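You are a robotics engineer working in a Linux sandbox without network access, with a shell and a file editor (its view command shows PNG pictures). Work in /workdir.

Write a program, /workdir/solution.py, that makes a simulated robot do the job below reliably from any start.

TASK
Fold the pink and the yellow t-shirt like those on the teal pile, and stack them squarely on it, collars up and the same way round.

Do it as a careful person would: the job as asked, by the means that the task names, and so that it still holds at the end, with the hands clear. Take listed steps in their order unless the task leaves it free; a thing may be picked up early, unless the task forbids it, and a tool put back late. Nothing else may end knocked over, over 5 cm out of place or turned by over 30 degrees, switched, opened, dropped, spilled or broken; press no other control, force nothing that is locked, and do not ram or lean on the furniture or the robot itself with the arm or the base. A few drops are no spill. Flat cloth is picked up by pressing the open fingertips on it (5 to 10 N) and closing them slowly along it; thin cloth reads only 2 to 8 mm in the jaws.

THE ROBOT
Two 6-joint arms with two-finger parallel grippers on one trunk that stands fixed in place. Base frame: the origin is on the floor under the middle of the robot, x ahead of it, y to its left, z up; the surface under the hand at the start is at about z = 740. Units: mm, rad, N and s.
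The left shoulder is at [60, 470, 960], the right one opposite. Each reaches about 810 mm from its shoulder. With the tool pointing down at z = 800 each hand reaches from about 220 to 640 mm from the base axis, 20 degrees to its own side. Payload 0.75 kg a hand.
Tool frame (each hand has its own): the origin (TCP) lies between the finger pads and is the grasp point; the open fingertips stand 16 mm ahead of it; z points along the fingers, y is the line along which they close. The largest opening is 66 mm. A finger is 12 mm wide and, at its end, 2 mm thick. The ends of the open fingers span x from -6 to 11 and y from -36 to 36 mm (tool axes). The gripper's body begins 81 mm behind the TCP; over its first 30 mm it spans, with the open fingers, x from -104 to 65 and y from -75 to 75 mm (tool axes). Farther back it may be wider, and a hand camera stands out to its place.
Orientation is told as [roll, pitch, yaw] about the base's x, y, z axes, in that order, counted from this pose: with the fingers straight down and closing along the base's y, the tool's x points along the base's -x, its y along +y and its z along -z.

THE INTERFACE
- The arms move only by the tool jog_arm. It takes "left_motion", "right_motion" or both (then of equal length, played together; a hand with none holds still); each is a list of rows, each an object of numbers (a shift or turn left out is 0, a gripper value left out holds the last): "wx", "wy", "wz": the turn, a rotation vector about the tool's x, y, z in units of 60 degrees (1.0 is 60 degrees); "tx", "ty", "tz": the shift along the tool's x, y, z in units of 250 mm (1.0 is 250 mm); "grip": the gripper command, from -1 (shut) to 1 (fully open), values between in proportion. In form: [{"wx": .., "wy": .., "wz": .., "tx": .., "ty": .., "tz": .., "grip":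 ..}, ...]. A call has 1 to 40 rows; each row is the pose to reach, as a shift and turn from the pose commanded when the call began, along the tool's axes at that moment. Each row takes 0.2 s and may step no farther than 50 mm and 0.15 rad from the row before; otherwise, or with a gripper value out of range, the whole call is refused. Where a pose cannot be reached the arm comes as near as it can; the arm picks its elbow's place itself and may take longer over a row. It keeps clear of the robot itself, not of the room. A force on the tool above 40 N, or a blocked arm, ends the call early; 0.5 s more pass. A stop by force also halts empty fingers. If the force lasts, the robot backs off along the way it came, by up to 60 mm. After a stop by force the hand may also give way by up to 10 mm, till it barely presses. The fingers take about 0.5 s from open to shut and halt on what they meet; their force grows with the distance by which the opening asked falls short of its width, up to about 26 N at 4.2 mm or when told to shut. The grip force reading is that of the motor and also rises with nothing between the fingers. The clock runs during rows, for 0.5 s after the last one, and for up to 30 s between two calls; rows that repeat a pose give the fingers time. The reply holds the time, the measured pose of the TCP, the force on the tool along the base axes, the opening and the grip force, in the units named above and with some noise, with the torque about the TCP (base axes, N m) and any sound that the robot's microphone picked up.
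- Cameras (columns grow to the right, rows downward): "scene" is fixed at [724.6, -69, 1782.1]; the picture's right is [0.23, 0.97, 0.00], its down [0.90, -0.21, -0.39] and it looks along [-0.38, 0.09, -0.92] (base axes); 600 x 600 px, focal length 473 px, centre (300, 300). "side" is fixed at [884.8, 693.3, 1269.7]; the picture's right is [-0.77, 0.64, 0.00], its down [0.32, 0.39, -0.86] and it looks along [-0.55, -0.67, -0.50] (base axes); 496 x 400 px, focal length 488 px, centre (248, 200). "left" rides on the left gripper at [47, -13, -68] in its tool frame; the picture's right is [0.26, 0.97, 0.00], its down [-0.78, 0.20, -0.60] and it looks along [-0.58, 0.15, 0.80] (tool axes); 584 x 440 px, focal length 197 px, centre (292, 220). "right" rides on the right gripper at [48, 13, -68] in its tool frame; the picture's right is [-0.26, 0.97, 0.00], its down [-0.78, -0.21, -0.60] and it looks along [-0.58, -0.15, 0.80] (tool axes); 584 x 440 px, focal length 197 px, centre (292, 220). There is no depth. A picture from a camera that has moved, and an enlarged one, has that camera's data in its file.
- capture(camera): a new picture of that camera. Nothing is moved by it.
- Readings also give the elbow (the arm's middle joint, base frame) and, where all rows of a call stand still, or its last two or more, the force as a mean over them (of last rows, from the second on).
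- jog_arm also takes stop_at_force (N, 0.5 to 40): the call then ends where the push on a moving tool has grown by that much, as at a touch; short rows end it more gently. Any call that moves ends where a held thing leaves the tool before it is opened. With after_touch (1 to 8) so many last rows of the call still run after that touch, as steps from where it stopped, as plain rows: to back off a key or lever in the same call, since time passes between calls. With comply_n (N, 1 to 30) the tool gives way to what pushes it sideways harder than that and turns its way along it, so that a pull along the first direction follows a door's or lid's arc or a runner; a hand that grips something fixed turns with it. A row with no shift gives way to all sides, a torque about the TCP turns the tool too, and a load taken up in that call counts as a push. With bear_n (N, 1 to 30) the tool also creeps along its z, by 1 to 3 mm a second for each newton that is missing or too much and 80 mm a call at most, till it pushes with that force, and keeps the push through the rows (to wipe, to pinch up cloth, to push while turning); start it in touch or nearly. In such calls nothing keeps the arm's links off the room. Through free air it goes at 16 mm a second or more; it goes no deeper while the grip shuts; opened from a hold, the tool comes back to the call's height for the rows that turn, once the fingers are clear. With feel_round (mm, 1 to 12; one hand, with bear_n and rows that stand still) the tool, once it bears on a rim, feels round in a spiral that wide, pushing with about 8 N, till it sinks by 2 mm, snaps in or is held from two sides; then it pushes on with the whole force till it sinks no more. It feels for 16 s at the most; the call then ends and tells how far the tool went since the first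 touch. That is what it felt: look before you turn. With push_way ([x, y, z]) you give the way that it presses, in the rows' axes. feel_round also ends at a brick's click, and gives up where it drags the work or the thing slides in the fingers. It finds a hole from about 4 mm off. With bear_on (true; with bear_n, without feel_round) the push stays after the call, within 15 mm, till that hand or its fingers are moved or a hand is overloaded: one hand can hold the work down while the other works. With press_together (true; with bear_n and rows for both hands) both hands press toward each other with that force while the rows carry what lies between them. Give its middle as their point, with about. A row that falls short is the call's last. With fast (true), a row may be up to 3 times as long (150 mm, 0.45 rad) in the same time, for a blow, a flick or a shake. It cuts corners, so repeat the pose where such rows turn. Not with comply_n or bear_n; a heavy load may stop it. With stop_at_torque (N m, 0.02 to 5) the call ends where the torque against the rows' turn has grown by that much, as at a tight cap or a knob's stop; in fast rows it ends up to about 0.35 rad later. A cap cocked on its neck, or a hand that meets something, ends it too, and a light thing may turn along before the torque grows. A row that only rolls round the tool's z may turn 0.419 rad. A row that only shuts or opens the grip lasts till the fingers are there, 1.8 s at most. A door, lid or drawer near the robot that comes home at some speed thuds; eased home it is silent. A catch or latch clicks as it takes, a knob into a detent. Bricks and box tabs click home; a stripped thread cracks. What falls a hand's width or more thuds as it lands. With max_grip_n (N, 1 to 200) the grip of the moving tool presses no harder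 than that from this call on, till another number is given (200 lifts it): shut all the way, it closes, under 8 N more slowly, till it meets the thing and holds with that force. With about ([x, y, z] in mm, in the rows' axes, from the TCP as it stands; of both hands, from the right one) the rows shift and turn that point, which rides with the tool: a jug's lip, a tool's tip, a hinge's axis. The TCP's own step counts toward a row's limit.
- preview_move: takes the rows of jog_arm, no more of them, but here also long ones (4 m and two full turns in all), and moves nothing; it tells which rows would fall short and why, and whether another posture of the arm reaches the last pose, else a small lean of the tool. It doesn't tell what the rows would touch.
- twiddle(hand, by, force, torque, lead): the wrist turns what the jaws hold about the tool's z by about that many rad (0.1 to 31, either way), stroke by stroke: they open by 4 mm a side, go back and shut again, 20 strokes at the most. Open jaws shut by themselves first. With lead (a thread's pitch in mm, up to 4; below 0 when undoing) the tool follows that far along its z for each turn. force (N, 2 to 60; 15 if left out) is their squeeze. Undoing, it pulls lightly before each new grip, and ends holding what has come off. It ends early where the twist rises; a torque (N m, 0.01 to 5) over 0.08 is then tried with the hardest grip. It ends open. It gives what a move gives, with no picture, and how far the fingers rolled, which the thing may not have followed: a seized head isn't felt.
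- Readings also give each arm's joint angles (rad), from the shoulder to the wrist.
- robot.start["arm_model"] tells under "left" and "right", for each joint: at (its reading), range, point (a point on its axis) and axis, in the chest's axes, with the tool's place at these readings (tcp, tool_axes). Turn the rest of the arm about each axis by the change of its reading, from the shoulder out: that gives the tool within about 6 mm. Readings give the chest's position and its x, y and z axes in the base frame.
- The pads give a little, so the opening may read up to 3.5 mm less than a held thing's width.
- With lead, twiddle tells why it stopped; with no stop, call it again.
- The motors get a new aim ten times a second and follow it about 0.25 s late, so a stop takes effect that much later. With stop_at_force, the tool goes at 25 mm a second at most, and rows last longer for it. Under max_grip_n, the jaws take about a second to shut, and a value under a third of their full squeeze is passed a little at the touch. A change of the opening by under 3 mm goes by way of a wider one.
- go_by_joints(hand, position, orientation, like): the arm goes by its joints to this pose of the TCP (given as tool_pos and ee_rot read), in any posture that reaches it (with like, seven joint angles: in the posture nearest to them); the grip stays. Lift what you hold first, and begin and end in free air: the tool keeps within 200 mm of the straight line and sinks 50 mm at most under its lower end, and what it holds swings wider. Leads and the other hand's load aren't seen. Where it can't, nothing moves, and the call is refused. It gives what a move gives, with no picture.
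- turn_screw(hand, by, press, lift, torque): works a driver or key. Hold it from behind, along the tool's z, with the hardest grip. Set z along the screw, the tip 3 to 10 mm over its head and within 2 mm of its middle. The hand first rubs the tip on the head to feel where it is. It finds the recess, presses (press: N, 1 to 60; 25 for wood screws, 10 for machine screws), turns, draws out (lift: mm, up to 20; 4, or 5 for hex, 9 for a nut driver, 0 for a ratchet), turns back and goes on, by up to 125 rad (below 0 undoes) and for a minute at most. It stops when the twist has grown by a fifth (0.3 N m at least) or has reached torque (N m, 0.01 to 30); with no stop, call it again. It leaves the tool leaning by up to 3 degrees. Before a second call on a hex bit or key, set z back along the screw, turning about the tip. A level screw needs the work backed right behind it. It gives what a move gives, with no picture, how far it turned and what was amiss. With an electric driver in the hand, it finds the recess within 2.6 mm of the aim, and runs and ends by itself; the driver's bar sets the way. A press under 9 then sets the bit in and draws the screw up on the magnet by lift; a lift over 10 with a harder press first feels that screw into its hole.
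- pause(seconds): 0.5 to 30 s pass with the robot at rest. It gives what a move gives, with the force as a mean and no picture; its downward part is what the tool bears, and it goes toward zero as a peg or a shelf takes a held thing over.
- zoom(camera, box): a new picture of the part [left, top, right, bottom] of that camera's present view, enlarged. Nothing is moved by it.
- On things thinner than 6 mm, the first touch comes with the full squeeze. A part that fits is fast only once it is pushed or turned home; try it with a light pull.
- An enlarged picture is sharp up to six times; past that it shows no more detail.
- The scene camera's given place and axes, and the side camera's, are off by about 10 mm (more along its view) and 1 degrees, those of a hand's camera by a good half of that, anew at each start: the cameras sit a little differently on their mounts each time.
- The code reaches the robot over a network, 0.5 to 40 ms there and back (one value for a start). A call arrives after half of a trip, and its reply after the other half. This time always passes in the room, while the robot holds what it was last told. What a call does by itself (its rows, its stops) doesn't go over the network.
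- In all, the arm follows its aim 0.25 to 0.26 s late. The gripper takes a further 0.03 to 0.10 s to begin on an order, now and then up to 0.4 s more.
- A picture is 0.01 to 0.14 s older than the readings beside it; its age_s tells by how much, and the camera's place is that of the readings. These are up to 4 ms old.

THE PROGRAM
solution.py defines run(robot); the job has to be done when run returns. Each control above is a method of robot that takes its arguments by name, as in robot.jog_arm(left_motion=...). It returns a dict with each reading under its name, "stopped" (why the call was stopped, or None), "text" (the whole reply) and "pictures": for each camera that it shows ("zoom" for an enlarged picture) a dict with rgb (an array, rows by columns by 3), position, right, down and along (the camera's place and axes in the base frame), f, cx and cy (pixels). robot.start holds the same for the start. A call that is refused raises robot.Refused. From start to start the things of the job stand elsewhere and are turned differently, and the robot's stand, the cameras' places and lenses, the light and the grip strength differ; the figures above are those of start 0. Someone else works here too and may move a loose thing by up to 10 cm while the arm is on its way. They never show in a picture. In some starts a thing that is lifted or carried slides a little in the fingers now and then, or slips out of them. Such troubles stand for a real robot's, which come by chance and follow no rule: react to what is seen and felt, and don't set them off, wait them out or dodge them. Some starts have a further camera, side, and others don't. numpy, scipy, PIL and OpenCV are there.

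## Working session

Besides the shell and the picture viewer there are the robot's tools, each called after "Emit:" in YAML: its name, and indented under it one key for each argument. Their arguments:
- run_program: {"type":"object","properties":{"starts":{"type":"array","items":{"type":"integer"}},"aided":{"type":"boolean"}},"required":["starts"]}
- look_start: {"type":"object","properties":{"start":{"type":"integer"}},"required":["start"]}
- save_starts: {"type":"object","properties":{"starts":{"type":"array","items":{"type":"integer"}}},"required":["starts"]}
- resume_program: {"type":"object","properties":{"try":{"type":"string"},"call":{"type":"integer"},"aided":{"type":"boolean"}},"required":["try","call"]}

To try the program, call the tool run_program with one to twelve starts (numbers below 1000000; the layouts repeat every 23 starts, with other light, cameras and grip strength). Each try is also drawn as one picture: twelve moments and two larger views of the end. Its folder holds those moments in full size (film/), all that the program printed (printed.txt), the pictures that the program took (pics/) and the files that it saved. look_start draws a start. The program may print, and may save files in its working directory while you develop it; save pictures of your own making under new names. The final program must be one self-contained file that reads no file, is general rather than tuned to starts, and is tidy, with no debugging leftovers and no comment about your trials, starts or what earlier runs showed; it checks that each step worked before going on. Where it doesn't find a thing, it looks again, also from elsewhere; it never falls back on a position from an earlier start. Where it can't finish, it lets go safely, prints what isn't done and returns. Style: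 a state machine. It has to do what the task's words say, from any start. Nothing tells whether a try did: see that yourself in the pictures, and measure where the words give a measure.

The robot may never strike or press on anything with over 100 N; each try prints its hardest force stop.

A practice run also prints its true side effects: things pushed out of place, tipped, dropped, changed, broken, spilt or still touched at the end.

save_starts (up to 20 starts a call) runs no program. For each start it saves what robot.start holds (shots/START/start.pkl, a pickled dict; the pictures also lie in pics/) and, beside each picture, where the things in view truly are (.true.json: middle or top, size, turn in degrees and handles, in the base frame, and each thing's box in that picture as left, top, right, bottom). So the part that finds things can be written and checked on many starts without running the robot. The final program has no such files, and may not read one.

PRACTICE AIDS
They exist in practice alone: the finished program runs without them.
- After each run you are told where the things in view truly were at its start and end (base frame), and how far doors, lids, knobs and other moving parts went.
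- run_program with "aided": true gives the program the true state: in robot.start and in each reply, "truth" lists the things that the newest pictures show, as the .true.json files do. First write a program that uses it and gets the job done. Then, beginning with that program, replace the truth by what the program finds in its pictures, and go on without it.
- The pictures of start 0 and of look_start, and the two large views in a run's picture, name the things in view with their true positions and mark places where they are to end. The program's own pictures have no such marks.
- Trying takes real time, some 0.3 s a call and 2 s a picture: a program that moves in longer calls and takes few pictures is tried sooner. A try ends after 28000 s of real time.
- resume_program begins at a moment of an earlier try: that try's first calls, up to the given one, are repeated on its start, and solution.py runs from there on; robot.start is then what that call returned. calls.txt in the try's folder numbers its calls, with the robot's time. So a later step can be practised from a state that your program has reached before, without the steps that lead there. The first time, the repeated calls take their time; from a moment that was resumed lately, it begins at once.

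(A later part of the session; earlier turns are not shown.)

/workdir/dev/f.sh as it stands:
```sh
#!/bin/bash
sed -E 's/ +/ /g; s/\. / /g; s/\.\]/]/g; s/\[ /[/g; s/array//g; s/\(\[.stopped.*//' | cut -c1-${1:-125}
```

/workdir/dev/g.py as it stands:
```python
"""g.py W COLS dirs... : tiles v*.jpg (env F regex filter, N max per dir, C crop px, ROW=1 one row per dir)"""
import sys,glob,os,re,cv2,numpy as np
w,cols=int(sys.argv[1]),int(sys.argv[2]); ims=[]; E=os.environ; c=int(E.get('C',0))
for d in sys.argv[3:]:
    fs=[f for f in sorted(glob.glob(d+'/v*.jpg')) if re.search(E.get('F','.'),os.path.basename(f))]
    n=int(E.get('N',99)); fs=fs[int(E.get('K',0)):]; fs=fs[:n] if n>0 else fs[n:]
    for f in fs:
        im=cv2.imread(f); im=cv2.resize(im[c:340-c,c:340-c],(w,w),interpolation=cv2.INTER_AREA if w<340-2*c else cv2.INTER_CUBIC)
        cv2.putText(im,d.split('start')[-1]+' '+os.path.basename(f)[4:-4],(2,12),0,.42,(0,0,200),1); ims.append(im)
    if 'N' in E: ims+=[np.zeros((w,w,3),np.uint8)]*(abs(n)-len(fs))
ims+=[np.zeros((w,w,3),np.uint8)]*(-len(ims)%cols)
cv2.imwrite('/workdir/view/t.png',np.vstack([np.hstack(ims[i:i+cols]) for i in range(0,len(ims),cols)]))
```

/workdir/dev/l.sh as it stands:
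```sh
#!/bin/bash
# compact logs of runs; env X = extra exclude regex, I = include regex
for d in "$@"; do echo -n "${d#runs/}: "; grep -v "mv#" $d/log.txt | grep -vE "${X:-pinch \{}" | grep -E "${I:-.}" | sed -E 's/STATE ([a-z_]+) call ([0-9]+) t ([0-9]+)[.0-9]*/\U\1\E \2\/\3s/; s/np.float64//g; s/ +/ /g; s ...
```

Emit:
run_program:
  starts: [104,105,106,107,108,109,110,111,112,113,114,115]

```text
start 104: the program ran to its end; ended at 203 s after 164 calls; force stops 0; side effects: yellow shirt is still touched; picture: runs/058_start104/film.png
truly, at the start (base frame, mm): pink t-shirt middle [511.0, 433.0, 766.0], its own corners (two of the hem, then the upper outer ends) [[525.0, 421.0, 741.0], [515.0, 487.0, 741.0], [508.0, 528.0, 745.0], [545.0, 340.0, 741.0]], the middle of its top edge [553.0, 540.0, 741.0], 24% lying open; yellow t-shirt middle [431.0, -416.0, 766.0], its own corners (two of the hem, then the upper outer ends) [[416.0, -405.0, 741.0], [431.0, -470.0, 741.0], [440.0, -511.0, 745.0], [392.0, -326.0, 741.0]], the middle of its top edge [395.0, -526.0, 741.0], 25% lying open
truly, at the end (base frame, mm): pink t-shirt middle [515.0, 469.0, 760.0], its own corners (two of the hem, then the upper outer ends) [[540.0, 450.0, 741.0], [517.0, 524.0, 741.0], [512.0, 566.0, 746.0], [548.0, 359.0, 741.0]], the middle of its top edge [559.0, 578.0, 741.0], 25% lying open; yellow t-shirt middle [474.0, 74.0, 747.0], its own corners (two of the hem, then the upper outer ends) [[391.0, 290.0, 744.0], [567.0, 274.0, 742.0], [648.0, 32.0, 740.0], [452.0, -56.0, 757.0]], the middle of its top edge [455.0, -92.0, 749.0], 72% lying open; folded teal t-shirt middle [755.0, -391.0, 750.0], turned -91.0 degrees; folded teal t-shirt middle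 [745.0, -395.0, 771.0], turned -89.0 degrees

start 105: the program ran to its end; ended at 212 s after 182 calls; force stops 0; side effects: none; picture: runs/058_start105/film.png
truly, at the start (base frame, mm): pink t-shirt middle [426.0, 336.0, 766.0], its own corners (two of the hem, then the upper outer ends) [[444.0, 334.0, 741.0], [398.0, 382.0, 741.0], [368.0, 412.0, 745.0], [507.0, 280.0, 741.0]], the middle of its top edge [399.0, 448.0, 741.0], 24% lying open; yellow t-shirt middle [392.0, -418.0, 766.0], its own corners (two of the hem, then the upper outer ends) [[379.0, -404.0, 741.0], [383.0, -471.0, 741.0], [385.0, -513.0, 745.0], [368.0, -322.0, 741.0]], the middle of its top edge [339.0, -520.0, 741.0], 24% lying open
truly, at the end (base frame, mm): pink t-shirt middle [427.0, 426.0, 759.0], its own corners (two of the hem, then the upper outer ends) [[458.0, 425.0, 741.0], [398.0, 474.0, 741.0], [370.0, 505.0, 746.0], [509.0, 349.0, 741.0]], the middle of its top edge [403.0, 537.0, 741.0], 26% lying open; yellow t-shirt middle [651.0, -376.0, 795.0], its own corners (two of the hem, then the upper outer ends) [[708.0, -323.0, 783.0], [737.0, -428.0, 783.0], [647.0, -397.0, 788.0], [683.0, -392.0, 804.0]], the middle of its top edge [747.0, -378.0, 786.0], 26% lying open

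start 106: the program ran to its end; ended at 205 s after 177 calls; force stops 0; side effects: none; picture: runs/058_start106/film.png
truly, at the start (base frame, mm): pink t-shirt middle [436.0, 349.0, 766.0], its own corners (two of the hem, then the upper outer ends) [[455.0, 348.0, 741.0], [406.0, 393.0, 741.0], [375.0, 422.0, 745.0], [521.0, 296.0, 741.0]], the middle of its top edge [404.0, 459.0, 741.0], 24% lying open; yellow t-shirt middle [357.0, -345.0, 766.0], its own corners (two of the hem, then the upper outer ends) [[339.0, -338.0, 741.0], [370.0, -397.0, 741.0], [390.0, -434.0, 745.0], [295.0, -268.0, 741.0]], the middle of its top edge [351.0, -460.0, 741.0], 24% lying open
truly, at the end (base frame, mm): pink t-shirt middle [438.0, 418.0, 759.0], its own corners (two of the hem, then the upper outer ends) [[470.0, 419.0, 741.0], [405.0, 463.0, 741.0], [374.0, 491.0, 745.0], [524.0, 349.0, 741.0]], the middle of its top edge [403.0, 527.0, 741.0], 26% lying open; yellow t-shirt middle [621.0, -399.0, 798.0], its own corners (two of the hem, then the upper outer ends) [[684.0, -334.0, 783.0], [695.0, -471.0, 783.0], [627.0, -411.0, 794.0], [663.0, -418.0, 803.0]], the middle of its top edge [707.0, -392.0, 790.0], 23% lying open

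start 107: the program ran to its end; ended at 208 s after 183 calls; force stops 0; side effects: none; picture: runs/058_start107/film.png
truly, at the start (base frame, mm): pink t-shirt middle [441.0, 371.0, 766.0], its own corners (two of the hem, then the upper outer ends) [[460.0, 367.0, 741.0], [418.0, 419.0, 741.0], [392.0, 452.0, 745.0], [516.0, 306.0, 741.0]], the middle of its top edge [426.0, 485.0, 741.0], 24% lying open; yellow t-shirt middle [434.0, -359.0, 766.0], its own corners (two of the hem, then the upper outer ends) [[421.0, -346.0, 741.0], [427.0, -413.0, 741.0], [432.0, -454.0, 745.0], [406.0, -264.0, 741.0]], the middle of its top edge [386.0, -463.0, 741.0], 24% lying open
truly, at the end (base frame, mm): pink t-shirt middle [443.0, 429.0, 759.0], its own corners (two of the hem, then the upper outer ends) [[474.0, 426.0, 741.0], [417.0, 478.0, 741.0], [392.0, 511.0, 746.0], [520.0, 346.0, 741.0]], the middle of its top edge [427.0, 542.0, 741.0], 26% lying open; yellow t-shirt middle [700.0, -414.0, 798.0], its own corners (two of the hem, then the upper outer ends) [[788.0, -372.0, 783.0], [779.0, -478.0, 783.0], [733.0, -393.0, 802.0], [724.0, -408.0, 794.0]], the middle of its top edge [761.0, -424.0, 834.0], 22% lying open

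start 108: the program ran to its end; ended at 257 s after 213 calls; force stops 2, the hardest at 40 N; side effects: none; picture: runs/058_start108/film.png
truly, at the start (base frame, mm): pink t-shirt middle [376.0, 415.0, 766.0], its own corners (two of the hem, then the upper outer ends) [[394.0, 409.0, 741.0], [358.0, 466.0, 741.0], [335.0, 501.0, 745.0], [443.0, 343.0, 741.0]], the middle of its top edge [373.0, 530.0, 741.0], 24% lying open; yellow t-shirt middle [312.0, -302.0, 766.0], its own corners (two of the hem, then the upper outer ends) [[295.0, -292.0, 741.0], [319.0, -355.0, 741.0], [334.0, -394.0, 745.0], [260.0, -217.0, 741.0]], the middle of its top edge [292.0, -415.0, 741.0], 24% lying open
truly, at the end (base frame, mm): pink t-shirt middle [567.0, -295.0, 796.0], its own corners (two of the hem, then the upper outer ends) [[696.0, -260.0, 796.0], [689.0, -306.0, 795.0], [615.0, -298.0, 808.0], [598.0, -339.0, 791.0]], the middle of its top edge [573.0, -238.0, 813.0], 26% lying open; yellow t-shirt middle [311.0, -438.0, 760.0], its own corners (two of the hem, then the upper outer ends) [[281.0, -426.0, 742.0], [322.0, -493.0, 741.0], [337.0, -532.0, 746.0], [260.0, -337.0, 741.0]], the middle of its top edge [297.0, -553.0, 742.0], 26% lying open

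start 109: the program ran to its end; ended at 191 s after 168 calls; force stops 0; side effects: none; picture: runs/058_start109/film.png
truly, at the start (base frame, mm): pink t-shirt middle [454.0, 297.0, 766.0], its own corners (two of the hem, then the upper outer ends) [[470.0, 287.0, 741.0], [448.0, 350.0, 741.0], [433.0, 390.0, 745.0], [505.0, 212.0, 741.0]], the middle of its top edge [476.0, 410.0, 741.0], 24% lying open; yellow t-shirt middle [421.0, -415.0, 766.0], its own corners (two of the hem, then the upper outer ends) [[407.0, -403.0, 741.0], [417.0, -469.0, 741.0], [424.0, -510.0, 745.0], [388.0, -322.0, 741.0]], the middle of its top edge [378.0, -522.0, 741.0], 24% lying open
truly, at the end (base frame, mm): pink t-shirt middle [457.0, 437.0, 760.0], its own corners (two of the hem, then the upper outer ends) [[485.0, 423.0, 741.0], [449.0, 492.0, 741.0], [436.0, 532.0, 746.0], [505.0, 333.0, 741.0]], the middle of its top edge [482.0, 551.0, 741.0], 26% lying open; yellow t-shirt middle [707.0, -418.0, 797.0], its own corners (two of the hem, then the upper outer ends) [[750.0, -367.0, 783.0], [771.0, -475.0, 783.0], [728.0, -432.0, 792.0], [753.0, -429.0, 805.0]], the middle of its top edge [787.0, -407.0, 783.0], 23% lying open

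start 110: the program ran to its end; ended at 261 s after 216 calls; force stops 0; side effects: none; picture: runs/058_start110/film.png
truly, at the start (base frame, mm): pink t-shirt middle [619.0, 335.0, 766.0], its own corners (two of the hem, then the upper outer ends) [[636.0, 329.0, 741.0], [601.0, 386.0, 741.0], [578.0, 421.0, 745.0], [686.0, 263.0, 741.0]], the middle of its top edge [615.0, 450.0, 741.0], 24% lying open; yellow t-shirt middle [529.0, -388.0, 766.0], its own corners (two of the hem, then the upper outer ends) [[517.0, -374.0, 741.0], [517.0, -440.0, 741.0], [517.0, -483.0, 745.0], [510.0, -291.0, 741.0]], the middle of its top edge [470.0, -487.0, 741.0], 24% lying open
truly, at the end (base frame, mm): pink t-shirt middle [783.0, -430.0, 797.0], its own corners (two of the hem, then the upper outer ends) [[881.0, -369.0, 780.0], [855.0, -498.0, 789.0], [809.0, -390.0, 797.0], [765.0, -420.0, 793.0]], the middle of its top edge [866.0, -418.0, 788.0], 23% lying open; yellow t-shirt middle [495.0, -487.0, 760.0], its own corners (two of the hem, then the upper outer ends) [[463.0, -479.0, 742.0], [515.0, -539.0, 741.0], [535.0, -576.0, 746.0], [426.0, -392.0, 741.0]], the middle of its top edge [495.0, -600.0, 742.0], 25% lying open

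start 111: the program ran to its end; ended at 205 s after 160 calls; force stops 0; side effects: pink shirt is still touched; picture: runs/058_start111/film.png
truly, at the start (base frame, mm): pink t-shirt middle [571.0, 234.0, 766.0], its own corners (two of the hem, then the upper outer ends) [[589.0, 231.0, 741.0], [544.0, 280.0, 741.0], [515.0, 311.0, 745.0], [651.0, 176.0, 741.0]], the middle of its top edge [546.0, 346.0, 741.0], 24% lying open; yellow t-shirt middle [467.0, -435.0, 766.0], its own corners (two of the hem, then the upper outer ends) [[456.0, -421.0, 741.0], [454.0, -487.0, 741.0], [454.0, -530.0, 745.0], [450.0, -338.0, 741.0]], the middle of its top edge [407.0, -533.0, 741.0], 24% lying open
truly, at the end (base frame, mm): pink t-shirt middle [445.0, -36.0, 749.0], its own corners (two of the hem, then the upper outer ends) [[615.0, 125.0, 751.0], [627.0, -133.0, 742.0], [389.0, -117.0, 773.0], [434.0, 149.0, 743.0]], the middle of its top edge [422.0, -107.0, 746.0], 58% lying open; yellow t-shirt middle [472.0, -480.0, 761.0], its own corners (two of the hem, then the upper outer ends) [[448.0, -458.0, 742.0], [461.0, -535.0, 741.0], [461.0, -577.0, 746.0], [452.0, -368.0, 741.0]], the middle of its top edge [414.0, -582.0, 741.0], 25% lying open

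start 112: the program ran to its end; ended at 209 s after 169 calls; force stops 0; side effects: none; picture: runs/058_start112/film.png
truly, at the start (base frame, mm): pink t-shirt middle [625.0, 449.0, 766.0], its own corners (two of the hem, then the upper outer ends) [[644.0, 444.0, 741.0], [605.0, 498.0, 741.0], [581.0, 533.0, 745.0], [697.0, 380.0, 741.0]], the middle of its top edge [616.0, 563.0, 741.0], 24% lying open; yellow t-shirt middle [601.0, -428.0, 766.0], its own corners (two of the hem, then the upper outer ends) [[586.0, -416.0, 741.0], [599.0, -482.0, 741.0], [608.0, -523.0, 745.0], [563.0, -337.0, 741.0]], the middle of its top edge [563.0, -537.0, 741.0], 24% lying open
truly, at the end (base frame, mm): pink t-shirt middle [628.0, 486.0, 760.0], its own corners (two of the hem, then the upper outer ends) [[649.0, 484.0, 741.0], [606.0, 537.0, 741.0], [582.0, 572.0, 746.0], [699.0, 404.0, 741.0]], the middle of its top edge [617.0, 600.0, 742.0], 25% lying open; yellow t-shirt middle [550.0, 5.0, 743.0], its own corners (two of the hem, then the upper outer ends) [[432.0, -216.0, 719.0], [674.0, -206.0, 742.0], [660.0, 80.0, 748.0], [523.0, 97.0, 754.0]], the middle of its top edge [526.0, 199.0, 742.0], 77% lying open

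start 113: the program ran to its end; ended at 222 s after 180 calls; force stops 0; side effects: none; picture: runs/058_start113/film.png
truly, at the start (base frame, mm): pink t-shirt middle [535.0, 285.0, 766.0], its own corners (two of the hem, then the upper outer ends) [[553.0, 280.0, 741.0], [516.0, 335.0, 741.0], [492.0, 370.0, 745.0], [606.0, 216.0, 741.0]], the middle of its top edge [528.0, 400.0, 741.0], 24% lying open; yellow t-shirt middle [479.0, -517.0, 766.0], its own corners (two of the hem, then the upper outer ends) [[467.0, -503.0, 741.0], [467.0, -570.0, 741.0], [467.0, -612.0, 745.0], [460.0, -420.0, 741.0]], the middle of its top edge [420.0, -616.0, 741.0], 24% lying open
truly, at the end (base frame, mm): pink t-shirt middle [538.0, 447.0, 760.0], its own corners (two of the hem, then the upper outer ends) [[558.0, 444.0, 741.0], [516.0, 499.0, 741.0], [493.0, 534.0, 746.0], [608.0, 360.0, 741.0]], the middle of its top edge [531.0, 563.0, 741.0], 26% lying open; yellow t-shirt middle [471.0, -62.0, 748.0], its own corners (two of the hem, then the upper outer ends) [[382.0, 149.0, 750.0], [544.0, 148.0, 742.0], [626.0, -173.0, 745.0], [529.0, -153.0, 756.0]], the middle of its top edge [413.0, -243.0, 748.0], 62% lying open

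start 114: the program ran to its end; ended at 206 s after 162 calls; force stops 0; side effects: yellow shirt is still touched; picture: runs/058_start114/film.png
truly, at the start (base frame, mm): pink t-shirt middle [328.0, 230.0, 766.0], its own corners (two of the hem, then the upper outer ends) [[346.0, 229.0, 741.0], [297.0, 274.0, 741.0], [266.0, 302.0, 745.0], [412.0, 177.0, 741.0]], the middle of its top edge [295.0, 340.0, 741.0], 24% lying open; yellow t-shirt middle [285.0, -540.0, 766.0], its own corners (two of the hem, then the upper outer ends) [[272.0, -527.0, 741.0], [278.0, -593.0, 741.0], [282.0, -635.0, 745.0], [257.0, -445.0, 741.0]], the middle of its top edge [236.0, -644.0, 741.0], 24% lying open; folded teal t-shirt middle [545.0, -595.0, 771.0], turned -89.0 degrees; folded teal t-shirt middle [555.0, -591.0, 750.0], turned -91.0 degrees
truly, at the end (base frame, mm): pink t-shirt middle [329.0, 421.0, 760.0], its own corners (two of the hem, then the upper outer ends) [[349.0, 421.0, 741.0], [297.0, 467.0, 741.0], [268.0, 497.0, 746.0], [414.0, 348.0, 741.0]], the middle of its top edge [301.0, 532.0, 741.0], 26% lying open; yellow t-shirt middle [326.0, -41.0, 749.0], its own corners (two of the hem, then the upper outer ends) [[480.0, -5.0, 754.0], [268.0, 224.0, 751.0], [503.0, 35.0, 741.0], [278.0, -230.0, 747.0]], the middle of its top edge [344.0, -170.0, 747.0], 44% lying open; laundry basket middle [675.0, 370.0, 775.0], turned -86.0 degrees; folded teal t-shirt middle [555.0, -591.0, 750.0], turned -91.0 degrees; folded teal t-shirt middle [545.0, -595.0, 771.0], turned -89.0 degrees

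start 115: the program ran to its end; ended at 248 s after 207 calls; force stops 0; side effects: none; picture: runs/058_start115/film.png
truly, at the start (base frame, mm): pink t-shirt middle [499.0, 438.0, 766.0], its own corners (two of the hem, then the upper outer ends) [[518.0, 437.0, 741.0], [469.0, 482.0, 741.0], [438.0, 510.0, 745.0], [584.0, 386.0, 741.0]], the middle of its top edge [466.0, 548.0, 741.0], 24% lying open; yellow t-shirt middle [464.0, -340.0, 766.0], its own corners (two of the hem, then the upper outer ends) [[451.0, -327.0, 741.0], [456.0, -393.0, 741.0], [460.0, -435.0, 745.0], [437.0, -245.0, 741.0]], the middle of its top edge [413.0, -444.0, 741.0], 24% lying open
truly, at the end (base frame, mm): pink t-shirt middle [740.0, -374.0, 798.0], its own corners (two of the hem, then the upper outer ends) [[815.0, -311.0, 783.0], [800.0, -428.0, 783.0], [749.0, -348.0, 794.0], [741.0, -359.0, 793.0]], the middle of its top edge [824.0, -368.0, 798.0], 22% lying open; yellow t-shirt middle [458.0, -470.0, 760.0], its own corners (two of the hem, then the upper outer ends) [[433.0, -452.0, 742.0], [457.0, -527.0, 741.0], [463.0, -568.0, 746.0], [428.0, -360.0, 741.0]], the middle of its top edge [417.0, -578.0, 741.0], 26% lying open
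```

```bash
cd /workdir; X='pinch \{|STRETCH|stretch|STATE (survey|plan|calib)|cal |  res' W=70 dev/l.sh runs/058*; rm -f view/t.png; F='smooth|swing|scoop|inspect|sideflip' N=7 C=60 python3 dev/g.py 220 7 runs/058_start{105,106,107,108,109,110,115}
```

```text
058_start104: MAKE_ROOM 50/42s edge 336; var 2 -2;PICK 58/50s;TRAIL 63/54s;SPREAD 73/73s span 430; fit [450 -91] 138 49/75/18 A102 p0.00 -16 -122 10;SPREAD 84/90s span 472; fit [ 263 -117] -63 42/0/60 A75 p0.00 188 86 14;SPREAD 93/104s span 385; fit [436 -21] 101 99/95/100 A94 p0.19 -85 -96 -19;FIRST_SIDE 98/113s; fit [436 -20] 101 100/93/100 A117 p0.18 -134 -122 -99;SECOND_SIDE 107/127s; fit [481 -48] 79 100/93/41 A114 p0.00 -78 -102 -144;FIRST_SIDE 109/127s; fit [480 -47] 78 99/91/44 A114 p0.00 -74 -103 -145;SPREAD 117/136s span 395; fit [421 8] 75 100/55/37 A92 p0.02 -40 -85 -44;FIRST_SIDE 122/145s; fit [421 8] 75 100/92/35 A110 p0.02 -53 -93 -132;SECOND_SIDE 131/158s; fit [405 -44] 77 98/95/49 A86 p0.02 -8 -41 -85;FIRST_SIDE 133/158s; fit [402 -41] 76 98/91/47 A86 p0.02 -3 -39 -86;SPREAD 141/168s span 390; fit [408 25] 72 98/35/56 A91 p0.01 -23 -74 -57;FIRST_SIDE 146/176s; fit [411 18] 74 99/82/39 A111 p0.01 -40 -93 -130;SPREAD 154/185s span 391; fit [426 4] 74 90/37/22 A92 p0.00 -53 -93 -53;SPREAD 158/191s span 391; fit [428 91] 75 91/37/24 A91 p0.00 -44 -93 -75;END 203.4;
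058_start105: MAKE_ROOM 50/42s edge 248; var 2 0;PICK 58/50s;TRAIL 63/54s;SPREAD 74/73s span 479; fit [397 -68] 89 100/0/0 A92 p0.00 -71 -123 -132;SPREAD 86/92s span 493; fit [246 -19] 96 30/51/51 A80 p0.00 37 36 46;SPREAD 95/107s span 390; fit [367 -33] 95 88/96/100 A92 p0.07 -2 -103 -89;FIRST_SIDE 100/116s; fit [368 -34] 96 100/94/100 A117 p0.22 -132 -116 -100;SECOND_SIDE 109/129s; fit [375 -43] 88 98/100/86 A109 p0.00 -92 -86 -93;HALVE 117/139s; box [376 -33] 450 418x178 ext [438 184];SMOOTH 128/152s; box [374 46] 270 209x185 ext [224 192];SWING 133/162s; box [375 41] 270 209x185 ext [222 188];SWING 138/169s; box [428 155] 180 212x181 ext [224 186];FETCH_PILE 140/169s; pile [ 644 -398] -0.9; pile [ 644 -398] -0.9; pile [ 421 -185] -0.2;BRING 153/181s;SWING 155/181s; box [428 155] 180 212x181 ext [224 186];SCOOP 157/181s; box [428 155] 0 212x181 ext [224 186];FLIP 163/188s;INSPECT 168/200s; box [ 424 -168] 9 192x192 ext [213 199]; pile [ 428 -173] 7.6;RETURN_PILE 171/200s; pile [ 429 -172] 6.2; pile [ 650 -373] 11.3;REPORT 182/211s;END 211.8;
058_start106: MAKE_ROOM 48/41s edge 242; var 1 0;PICK 56/49s;TRAIL 61/53s;SPREAD 71/71s span 436; fit [423 24] -92 100/0/0 A98 p0.00 -141 -147 -161;SPREAD 82/89s span 478; fit [274 -30] 114 31/48/60 A79 p0.00 -60 0 65;SPREAD 91/104s span 393; fit [367 -30] 97 91/95/100 A102 p0.05 -9 -109 -90;FIRST_SIDE 96/113s; fit [367 -35] 98 100/90/100 A118 p0.20 -135 -122 -98;SECOND_SIDE 105/126s; fit [384 -44] 88 99/100/68 A110 p0.00 -102 -90 -98;HALVE 113/136s; box [378 -31] 452 417x179 ext [435 192];SMOOTH 124/149s; box [374 30] 271 203x184 ext [217 191];SWING 128/155s; box [372 24] 269 205x184 ext [216 195];SWING 133/162s; box [430 152] 180 207x173 ext [219 182];FETCH_PILE 135/162s; pile [ 647 -390] 1.4; pile [ 647 -390] 1.4; pile [ 419 -180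] -1.1;BRING 148/174s;SWING 150/174s; box [430 152] 180 208x173 ext [219 184];SCOOP 152/174s; box [430 152] -0 208x173 ext [219 182];FLIP 158/182s;INSPECT 163/194s; box [ 422 -181] 6 180x184 ext [197 201]; pile [ 407 -182] 7.2;RETURN_PILE 166/194s; pile [ 438 -178] 6.8; pile [ 647 -396] 4.4;REPORT 177/205s;END 205.1;
058_start107: MAKE_ROOM 49/41s edge 292; var 1 -2;PICK 57/49s;TRAIL 62/53s;SPREAD 73/72s span 461; fit [342 -44] 115 87/0/0 A68 p0.00 -103 -93 -6;SPREAD 84/90s span 534; fit [292 40] -92 43/82/63 A94 p0.00 3 30 24;FIRST_SIDE 89/98s; fit [290 55] -93 26/96/65 A99 p0.00 2 34 27;SPREAD 97/107s span 403; fit [415 12] -94 88/54/97 A93 p0.17 -116 -105 -95;FIRST_SIDE 102/115s; fit [413 11] -94 100/100/93 A115 p0.17 -118 -109 -100;SECOND_SIDE 111/128s; fit [415 28] -93 97/99/100 A110 p0.00 -88 -87 -88;HALVE 119/139s; box [417 8] 267 416x175 ext [432 184];SMOOTH 130/151s; box [412 -37] 90 197x184 ext [209 190];SWING 134/157s; box [410 -32] 92 205x184 ext [223 190];SWING 139/164s; box [438 145] 184 206x184 ext [217 192];FETCH_PILE 141/164s; pile [ 679 -444] -0.0; pile [ 679 -444] -0.1; pile [ 429 -183] -1.6;BRING 154/176s;SWING 156/176s; box [438 145] 184 206x184 ext [217 192];SCOOP 158/176s; box [438 145] 4 206x184 ext [217 192];FLIP 164/184s;INSPECT 169/196s; box [ 438 -159] 3 167x190 ext [190 197]; pile [ 457 -155] 1.0;RETURN_PILE 172/196s; pile [ 456 -157] 2.2; pile [ 701 -419] -5.5;REPORT 183/208s;END 208.4;
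058_start108: MAKE_ROOM 49/43s edge 208; var 2 0;PICK 57/52s;TRAIL 62/56s;SPREAD 72/75s span 440; fit [324 82] -128 39/74/18 A100 p0.00 -50 -95 2;SPREAD 83/92s span 474; fit [255 19] -129 50/99/90 A66 p0.00 -87 -11 125;SPREAD 92/107s span 395; fit [362 19] -96 93/100/58 A104 p0.00 -66 -103 -100;FIRST_SIDE 97/115s; fit [361 18] -96 99/100/58 A116 p0.00 -120 -110 -109;SPREAD 105/124s span 390; fit [373 3] -89 98/87/100 A110 p0.06 -64 -113 -116;FIRST_SIDE 110/133s; fit [373 3] -89 98/100/99 A122 p0.23 -113 -117 -120;SECOND_SIDE 119/146s; fit [359 28] -93 98/98/100 A108 p0.00 -88 -83 -74;HALVE 127/157s; box [366 7] 268 417x169 ext [430 187];SMOOTH 138/170s; box [378 -39] 87 209x181 ext [224 189];SWING 143/180s; box [370 -20] 96 210x183 ext [235 194];SWING 148/188s; box [433 154] 190 209x180 ext [224 194];SWING 153/194s; box [427 146] 179 209x182 ext [224 195];FETCH_PILE 155/194s; pile [ 586 -349] -0.0; pile [ 587 -349] -0.1; pile [ 422 -181] 1.6;BRING 168/206s;SWING 170/206s; box [427 146] 179 210x182 ext [224 195];SCOOP 172/206s; box [427 146] -1 210x182 ext [224 195];scoop: a move ended early: stopped in row 6 (left hand): the force on ;SCOOP 180/217s; box [427 146] -1 210x182 ext [224 195];scoop: a move ended early: stopped in row 6 (left hand): the force on ;SCOOP 188/227s; box [427 146] -1 210x182 ext [224 195];FLIP 194/234s;INSPECT 199/245s; box [ 424 -148] 6 229x171 ext [237 184]; pile [ 417 -145] 6.3;RETURN_PILE 202/245s; pile [ 418 -143] 6.2; pile [ 584 -297] 0.1;REPORT 213/256s;END 256.6;
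058_start109: MAKE_ROOM 49/41s edge 298; var 1 -2;PICK 57/50s;TRAIL 62/54s;SPREAD 73/73s span 487; fit [320 -18] 122 53/55/61 A78 p0.02 -80 -5 90;SPREAD 82/87s span 390; fit [420 -18] 96 97/98/91 A107 p0.08 -85 -113 -103;FIRST_SIDE 87/96s; fit [420 -18] 96 100/97/91 A121 p0.27 -139 -123 -111;SECOND_SIDE 96/109s; fit [419 -38] 86 97/100/87 A109 p0.01 -87 -88 -97;HALVE 104/120s; box [413 -23] 449 415x175 ext [434 183];SMOOTH 115/133s; box [414 27] 268 209x177 ext [224 189];SWING 119/139s; box [413 25] 268 211x178 ext [229 186];SWING 124/146s; box [423 152] 182 211x168 ext [223 185];FETCH_PILE 126/146s; pile [ 698 -442] 0.8; pile [ 698 -442] 0.8; pile [ 419 -178] -0.4;BRING 139/159s;SWING 141/159s; box [423 152] 182 211x168 ext [225 186];SCOOP 143/159s; box [423 152] 2 211x168 ext [225 186];FLIP 149/166s;INSPECT 154/179s; box [ 426 -155] 9 183x178 ext [205 192]; pile [ 439 -153] 9.1;RETURN_PILE 157/179s; pile [ 441 -155] 8.3; pile [ 735 -412] 9.9;REPORT 168/191s;END 191.1;
058_start110: MAKE_ROOM 49/40s edge 390; var 2 0;PICK 57/49s;TRAIL 62/54s;SPREAD 73/73s span 468; fit [404 51] -114 34/55/56 A89 p0.11 -98 -37 46;SPREAD 82/88s span 384; fit [499 41] -83 100/97/6 A107 p0.00 -110 -114 -41;FIRST_SIDE 87/97s; fit [502 44] -84 100/100/2 A123 p0.00 -124 -134 -149;SPREAD 95/105s span 387; fit [494 7] -82 97/100/24 A108 p0.20 -95 -117 -34;FIRST_SIDE 100/113s; fit [494 7] -82 97/99/24 A121 p0.21 -103 -123 -144;SPREAD 108/122s span 386; fit [494 3] -88 100/100/14 A107 p0.00 -106 -115 -19;FIRST_SIDE 113/130s; fit [475 2] 69 76/88/81 A118 p0.00 -58 -112 -137;SPREAD 121/139s span 389; fit [451 19] -110 92/100/66 A94 p0.27 -139 -82 14;FIRST_SIDE 126/148s; fit [450 17] -111 98/100/75 A101 p0.27 -128 -81 -29;SECOND_SIDE 135/161s; fit [471 81] -87 100/99/56 A103 p0.00 -75 -74 -85;HALVE 143/172s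; box [473 69] 270 418x157 ext [428 170];SMOOTH 154/190s; box [470 -20] 92 189x171 ext [202 178];SWING 159/199s; box [468 -8] 93 216x169 ext [232 175];SWING 164/207s; box [471 151] 183 213x173 ext [226 181];FETCH_PILE 166/207s; pile [ 791 -444] 1.2; pile [ 791 -444] 1.2; pile [ 457 -178] -2.6;BRING 179/219s;SWING 181/219s; box [471 151] 183 213x173 ext [226 181];SCOOP 183/219s; box [471 151] 3 213x173 ext [226 181];FLIP 189/227s;INSPECT 194/240s; box [ 448 -168] 7 184x171 ext [209 181]; pile [ 469 -166] 3.8;RETURN_PILE 197/240s; pile [ 472 -166] 3.2; pile [ 776 -440] 6.2; pile [ 798 -435] 4.0;REPORT 216/261s;END 261.3;
058_start111: MAKE_ROOM 48/40s edge 350; var 1 -2;PICK 56/48s;TRAIL 61/53s;SPREAD 72/73s span 476; fit [378 48] -114 36/58/59 A85 p0.06 -74 -22 59;SPREAD 81/87s span 391; fit [486 43] -84 100/100/20 A108 p0.00 -99 -121 -126;FIRST_SIDE 86/96s; fit [487 43] -85 100/100/18 A124 p0.00 -127 -133 -147;SPREAD 93/103s span 369; fit [466 5] -85 98/100/78 A104 p0.14 -84 -110 1;FIRST_SIDE 98/112s; fit [466 5] -85 98/100/79 A120 p0.15 -98 -118 -135;SECOND_SIDE 107/125s; fit [454 54] -89 100/100/17 A99 p0.00 -71 -70 -83;HALVE 115/135s; box [454 41] 267 407x147 ext [420 167];PICK 117/135s;TRAIL 122/140s;SPREAD 133/158s span 468; fit [373 -8] 120 27/91/52 A78 p0.00 -74 -15 59;SPREAD 141/172s span 358; fit [ 418 -100] 135 62/0/96 A56 p0.00 72 -38 70;SPREAD 150/188s span 376; fit [487 87] -87 92/0/0 A81 p0.00 -85 -128 -141;SPREAD 154/194s span 376; fit [486 43] -86 94/0/0 A82 p0.00 -91 -127 -143;END 204.8;
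058_start112: MAKE_ROOM 49/42s edge 448; var 2 0;PICK 57/50s;TRAIL 62/54s;SPREAD 72/72s span 430; fit [507 -65] 120 82/0/0 A59 p0.00 -120 -91 -23;SPREAD 80/85s span 316; fit [519 32] -70 87/0/0 A70 p0.00 -13 -106 -51;SPREAD 84/91s span 316; fit [485 151] -74 88/0/0 A59 p0.00 -5 -61 -4;SPREAD 92/105s span 355; fit [504 6] -79 40/95/89 A97 p0.08 -52 -82 -86;FIRST_SIDE 97/113s; fit [505 7] -80 39/95/85 A103 p0.10 -57 -82 -48;PICK 99/113s;TRAIL 104/118s;SPREAD 115/137s span 482; fit [429 15] -115 53/92/24 A71 p0.20 -64 -4 69;SPREAD 124/151s span 377; fit [541 15] -94 100/100/1 A105 p0.00 -103 -115 -100;FIRST_SIDE 129/159s; fit [542 15] -95 100/100/1 A111 p0.00 -139 -111 -89;SPREAD 136/166s span 357; fit [522 3] -72 74/79/78 A104 p0.07 19 -106 -130;FIRST_SIDE 141/175s; fit [523 14] 75 72/91/75 A116 p0.00 -69 -106 -125;SPREAD 149/183s span 387; fit [496 6] -107 98/99/28 A91 p0.00 -110 -79 -8;FIRST_SIDE 154/191s; fit [497 9] -107 100/100/27 A99 p0.00 -140 -72 -24;SPREAD 162/200s span 391; fit [522 -2] 70 52/76/99 A107 p0.00 -55 -109 -127;FIRST_SIDE 167/208s; fit [522 -2] 70 51/90/100 A113 p0.00 -44 -107 -131;PICK 169/208s;END 208.9;
058_start113: MAKE_ROOM 49/42s edge 344; var 1 -2;PICK 57/51s;TRAIL 62/55s;SPREAD 72/74s span 444; fit [510 35] -91 100/0/0 A101 p0.00 -152 -160 -137;SPREAD 83/90s span 483; fit [ 412 -101] 140 55/100/96 A78 p0.00 -69 -66 115;SPREAD 92/106s span 388; fit [459 -26] 96 100/97/87 A101 p0.06 -63 -103 -88;FIRST_SIDE 97/114s; fit [459 -28] 97 100/96/87 A117 p0.22 -131 -116 -105;SECOND_SIDE 106/128s; fit [489 -67] 82 100/100/61 A112 p0.00 -82 -100 -132;FIRST_SIDE 108/128s; fit [489 -67] 81 100/100/61 A112 p0.00 -82 -100 -132;SPREAD 115/136s span 361; fit [449 -1] 82 100/95/47 A98 p0.03 -16 -99 -121;FIRST_SIDE 120/144s; fit [449 -1] 82 99/96/46 A117 p0.11 -81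 -110 -149;SECOND_SIDE 129/159s; fit [437 -41] 85 100/97/50 A99 p0.00 -53 -70 -86;FIRST_SIDE 131/159s; fit [437 -41] 85 100/98/50 A99 p0.00 -53 -70 -86;SPREAD 139/168s span 382; fit [447 5] 76 100/83/73 A98 p0.00 -8 -99 -132;FIRST_SIDE 144/177s; fit [448 -0] 78 100/90/55 A117 p0.15 -72 -116 -158;SECOND_SIDE 153/191s; fit [415 -51] 79 100/99/44 A92 p0.00 -24 -53 -90;FIRST_SIDE 155/191s; fit [417 -52] 79 100/100/44 A92 p0.00 -28 -54 -86;SPREAD 162/199s span 359; fit [453 14] 78 100/95/34 A100 p0.01 -19 -104 -107;FIRST_SIDE 167/208s; fit [453 13] 78 100/94/32 A117 p0.12 -74 -112 -148;SECOND_SIDE 176/221s; fit [424 -38] 78 88/98/54 A92 p0.00 -31 -60 -97;FIRST_SIDE 178/221s; fit [424 -38] 78 88/98/54 A92 p0.00 -31 -60 -96;PICK 180/221s;END 221.1;
058_start114: MAKE_ROOM 49/41s edge 220; var 1 -2;PICK 57/50s;TRAIL 62/54s;SPREAD 73/73s span 471; fit [423 19] -93 100/0/0 A92 p0.00 -141 -142 -87;SPREAD 86/95s span 475; fit [315 -13] 140 53/100/95 A71 p0.00 -32 -58 124;SPREAD 95/109s span 391; fit [360 -29] 99 100/85/100 A92 p0.04 -25 -97 -74;FIRST_SIDE 100/118s; fit [360 -29] 99 100/77/100 A112 p0.18 -125 -103 -86;SECOND_SIDE 109/130s; fit [411 -36] 80 100/99/41 A117 p0.00 -96 -120 -147;FIRST_SIDE 111/130s; fit [411 -35] 79 100/99/42 A117 p0.00 -96 -119 -147;SPREAD 119/139s span 388; fit [372 20] -71 63/92/96 A97 p0.00 -58 -110 -69;FIRST_SIDE 124/148s; fit [356 9] -65 64/88/52 A117 p0.00 -50 -112 -128;SPREAD 134/159s span 488; fit [318 -28] 123 27/100/66 A81 p0.00 -59 -60 62;SPREAD 145/176s span 482; fit [412 -73] 91 99/0/0 A94 p0.00 27 -154 -147;SPREAD 156/194s span 513; fit [254 16] 122 47/100/84 A60 p0.01 -74 12 114;END 205.7;
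058_start115: MAKE_ROOM 50/43s edge 342; var 2 -2;PICK 58/52s;TRAIL 63/56s;SPREAD 74/75s span 472; fit [406 32] -136 52/100/87 A88 p0.16 -142 -91 90;SPREAD 83/90s span 389; fit [486 28] -84 100/100/21 A111 p0.00 -112 -123 -128;FIRST_SIDE 88/99s; fit [485 25] -84 100/100/22 A126 p0.00 -123 -135 -156;SPREAD 96/108s span 389; fit [461 -5] -81 100/100/41 A103 p0.26 -87 -112 -104;FIRST_SIDE 101/117s; fit [461 -4] -81 100/99/40 A118 p0.27 -96 -121 -147;SPREAD 108/124s span 362; fit [465 0] -84 100/100/49 A105 p0.00 -85 -115 -96;FIRST_SIDE 113/133s; fit [464 2] -84 100/100/46 A120 p0.00 -102 -122 -148;SPREAD 120/141s span 364; fit [462 -6] -87 100/97/56 A104 p0.25 -92 -109 -85;FIRST_SIDE 125/150s; fit [464 -5] -88 100/99/56 A120 p0.25 -101 -120 -135;SECOND_SIDE 134/163s; fit [460 44] -91 100/100/59 A104 p0.00 -77 -80 -90;HALVE 142/173s; box [455 29] 269 409x158 ext [424 167];SMOOTH 153/186s; box [449 -5] 92 183x169 ext [198 176];SWING 158/195s; box [450 8] 93 212x169 ext [223 176];SWING 163/203s; box [438 151] 188 209x173 ext [221 182];FETCH_PILE 165/203s; pile [ 746 -387] 0.7; pile [ 746 -387] 0.8; pile [ 413 -183] -0.3;BRING 178/215s;SWING 180/215s; box [438 151] 188 210x173 ext [221 183];SCOOP 182/215s; box [438 151] 8 210x173 ext [221 182];FLIP 188/223s;INSPECT 193/235s; box [ 415 -165] 3 178x173 ext [188 182]; pile [ 438 -163] 0.3;RETURN_PILE 196/235s; pile [ 441 -163] 0.4; pile [ 767 -367] 2.1;REPORT 207/247s;END 247.4;
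```

View /workdir/view/t.png

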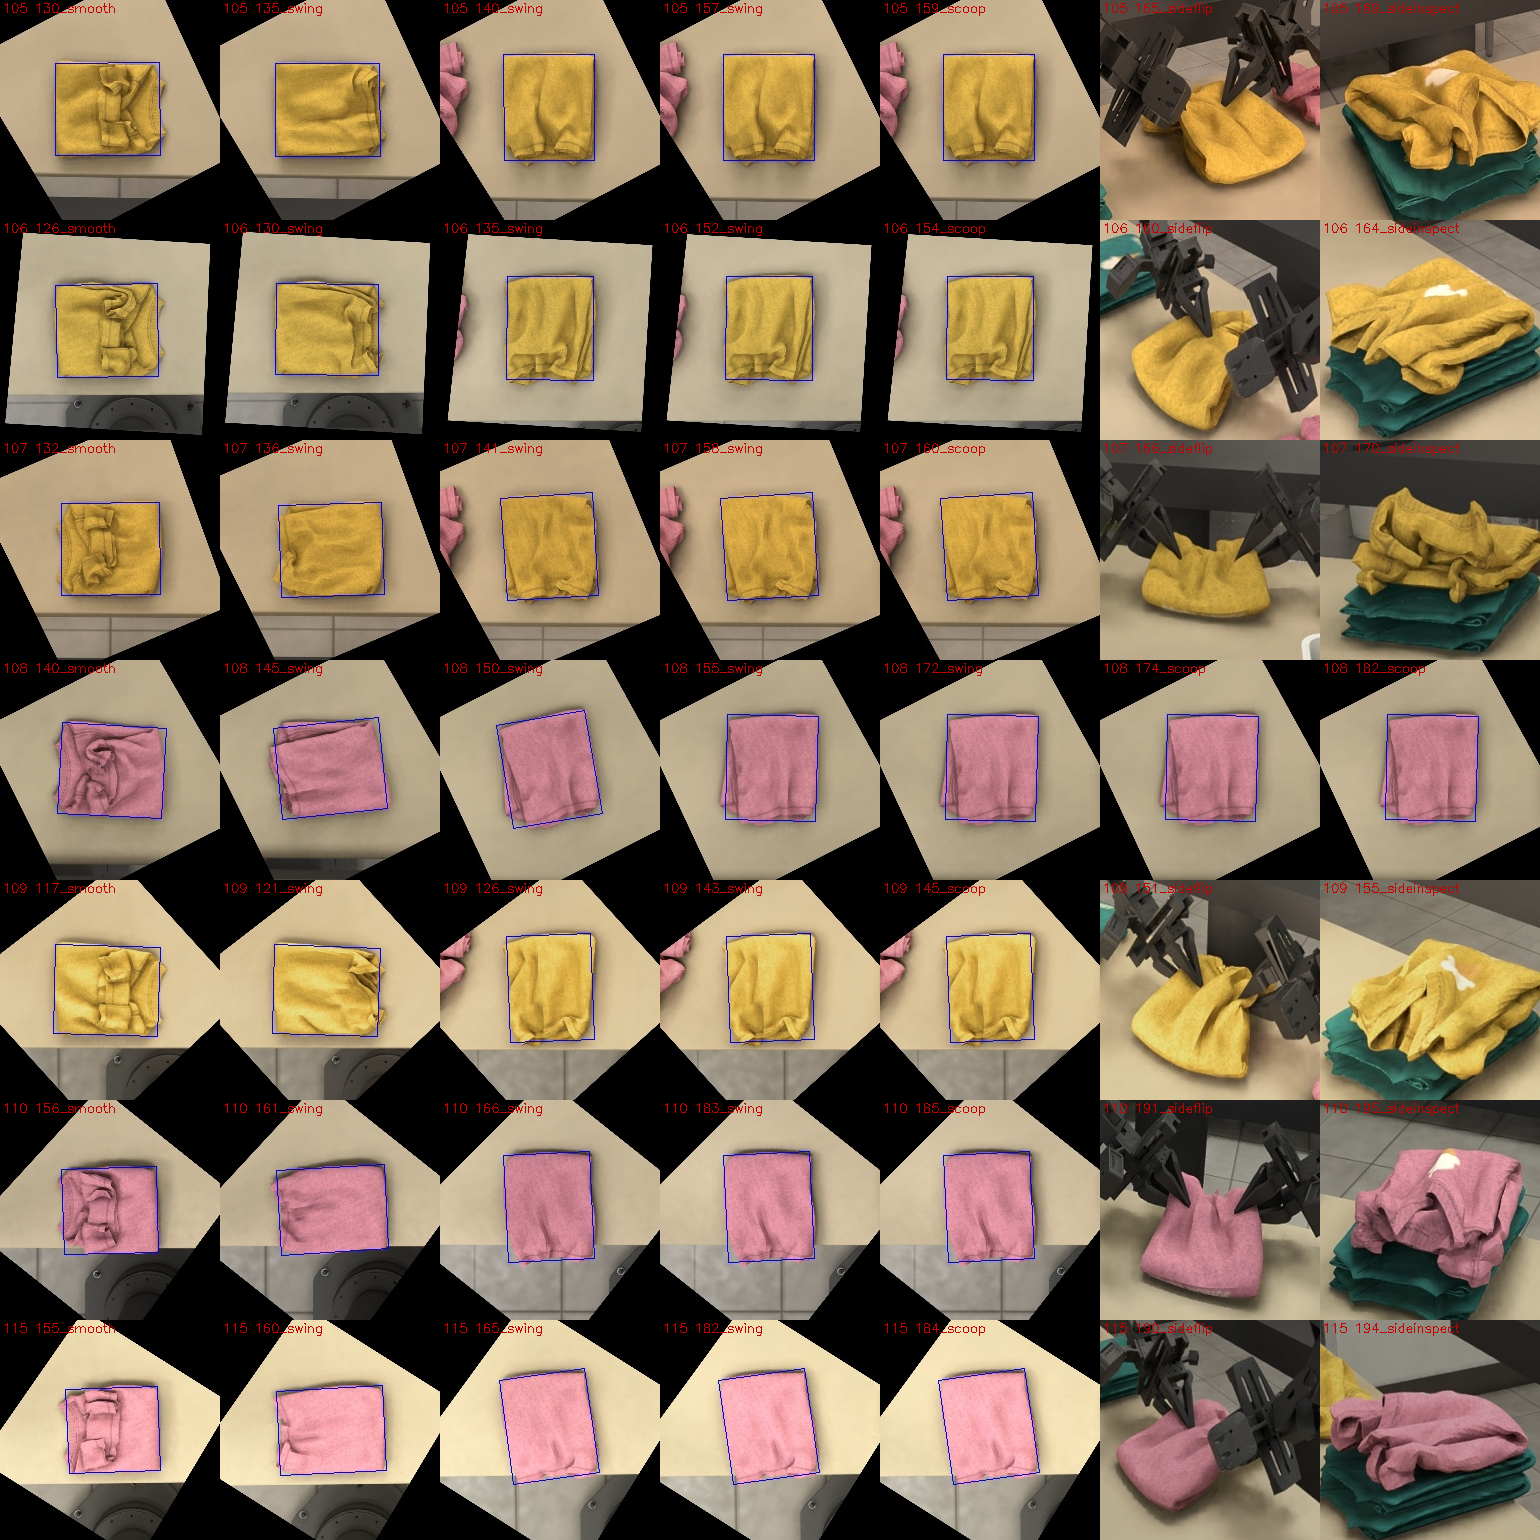

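```bash
cd /workdir; rm -f view/t.png; F='_inspect|return_pile' N=3 C=80 python3 dev/g.py 260 6 runs/058_start{105,106,107,108,109,110,115}; for s in 105 107 108; do echo == $s; sed -n '/STATE scoop/,/STATE return/p' runs/058_start$s/log.txt | dev/f.sh 150; done
```

```text
== 105
STATE scoop call 157 t 181.6
 box [428 155] 0 212x181 ext [224 186]
 mv#160 t185.0 l:[404 234 97] e[3 -6 3] Fz4 w60.8 r:[400 72 101] e[-2 2 8] Fz4 w61.0 
 mv#162 t186.4 l:[401 237 27] e[-1 -3 9] Fz22 w57.9 r:[402 73 27] e[0 3 10] Fz11 w60.2 
 mv#163 t188.8 l:[403 196 29] e[1 2 2] Fz5 w7.3 r:[404 114 29] e[2 -1 2] Fz4 w7.1 
STATE flip call 163 t 188.8
 mv#166 t193.1 l:[295 -131 215] e[-3 2 -5] Fz4 w7.0 r:[299 -235 221] e[1 2 0] Fz-7 w7.0 
 mv#167 t195.7 l:[451 -133 56] e[-3 -1 -2] Fz7 w7.0 r:[451 -236 65] e[-1 2 6] Fz5 w6.9 
 mv#168 t200.9 l:[198 754 291] e[-2 -5 -5] Fz-4 w23.2 r:[200 -754 283] e[-0 5 -12] Fz-3 w22.7 
STATE inspect call 168 t 200.9
 box [424 -168] 9 192x192 ext [213 199]
 pile [428 -173] 7.6
STATE plan call 171 t 200.9
STATE return_pile call 171 t 200.9
== 107
STATE scoop call 158 t 176.9
 box [438 145] 4 206x184 ext [217 192]
 mv#161 t180.6 l:[412 231 99] e[4 -3 6] Fz4 w61.0 r:[421 62 101] e[1 7 7] Fz4 w61.0 
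 mv#163 t182.0 l:[408 233 27] e[-1 -1 9] Fz19 w60.0 r:[419 58 27] e[-1 4 9] Fz12 w60.4 
 mv#164 t184.7 l:[413 186 27] e[1 2 2] Fz5 w8.1 r:[418 102 26] e[1 -1 1] Fz6 w6.4 
STATE flip call 164 t 184.7
 mv#167 t188.9 l:[309 -125 214] e[1 1 -7] Fz4 w8.0 r:[305 -231 221] e[0 1 0] Fz-6 w6.1 
 mv#168 t191.6 l:[462 -130 58] e[-1 -1 0] Fz7 w7.9 r:[458 -235 63] e[-1 2 5] Fz5 w6.8 
 mv#169 t196.1 l:[201 747 290] e[0 -12 -5] Fz-4 w22.7 r:[197 -752 284] e[-3 7 -11] Fz-5 w23.3 
STATE inspect call 169 t 196.1
 box [438 -159] 3 167x190 ext [190 197]
 pile [457 -155] 1.0
STATE plan call 172 t 196.1
STATE return_pile call 172 t 196.1
== 108
STATE scoop call 172 t 206.0
 box [427 146] -1 210x182 ext [224 195]
 mv#175 t209.7 l:[405 238 97] e[2 -1 3] Fz4 w60.7 r:[398 57 102] e[-1 3 9] Fz3 w61.1 
 mv#177 t211.2 l:[401 239 26] e[-3 1 9] Fz22 w59.4 r:[398 56 27] e[-1 2 9] Fz11 w60.5 
 mv#178 t212.8 l:[408 231 27] e[0 0 0] Fz0 w60.7 r:[398 78 27] e[0 0 0] Fz-5 w60.5 stopped in row 6 (left hand): the force on the tool passed its limi
 mv#179 t214.2 l:[402 248 31] e[-1 -1 -3] Fz-6 w60.7 r:[400 41 31] e[0 -3 -4] Fz-8 w60.7 
scoop: a move ended early: stopped in row 6 (left hand): the force on the tool passed its limit at 40 N (the readings are from after the stop); the co
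 mv#180 t217.6 l:[331 480 243] e[1 0 -2] Fz1 w32.6 r:[332 -485 244] e[2 -6 -1] Fz3 w33.0 
STATE scoop call 180 t 217.6
 box [427 146] -1 210x182 ext [224 195]
 mv#183 t220.0 l:[404 238 97] e[1 -0 3] Fz4 w61.2 r:[400 52 106] e[1 -2 12] Fz4 w61.1 
 mv#185 t221.5 l:[400 240 26] e[-3 2 8] Fz21 w59.6 r:[400 51 27] e[1 -3 9] Fz6 w61.1 
 mv#186 t223.1 l:[406 232 27] e[0 0 0] Fz1 w60.8 r:[402 69 27] e[0 0 0] Fz-6 w61.1 stopped in row 6 (left hand): the force on the tool passed its limi
 mv#187 t224.2 l:[402 249 30] e[-1 1 -4] Fz-8 w60.8 r:[401 43 33] e[1 -1 -2] Fz-8 w61.1 
scoop: a move ended early: stopped in row 6 (left hand): the force on the tool passed its limit at 40 N (the readings are from after the stop); the co
 mv#188 t227.7 l:[332 480 244] e[2 0 -1] Fz2 w32.6 r:[330 -482 244] e[-0 -2 -1] Fz2 w33.0 
STATE scoop call 188 t 227.7
 box [427 146] -1 210x182 ext [224 195]
 mv#191 t230.1 l:[404 239 97] e[1 1 3] Fz3 w60.4 r:[401 56 109] e[1 2 16] Fz3 w60.9 
 mv#193 t231.6 l:[399 240 26] e[-4 2 9] Fz20 w59.6 r:[400 54 28] e[0 -0 10] Fz6 w60.9 
 mv#194 t234.4 l:[402 191 27] e[-0 5 1] Fz5 w6.4 r:[407 103 39] e[6 -3 11] Fz4 w4.9 
STATE flip call 194 t 234.4
 mv#197 t238.7 l:[297 -127 213] e[-0 5 -7] Fz3 w6.3 r:[301 -238 226] e[1 -1 5] Fz-6 w4.4 
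 mv#198 t241.3 l:[448 -125 55] e[-4 2 -3] Fz6 w6.2 r:[456 -233 67] e[1 -0 9] Fz4 w4.4 
 mv#199 t245.9 l:[196 756 288] e[-4 -4 -7] Fz-4 w23.4 r:[197 -756 279] e[-4 3 -16] Fz-4 w23.1 
STATE inspect call 199 t 245.9
 box [424 -148] 6 229x171 ext [237 184]
 pile [417 -145] 6.3
STATE plan call 202 t 245.9
STATE return_pile call 202 t 245.9
```

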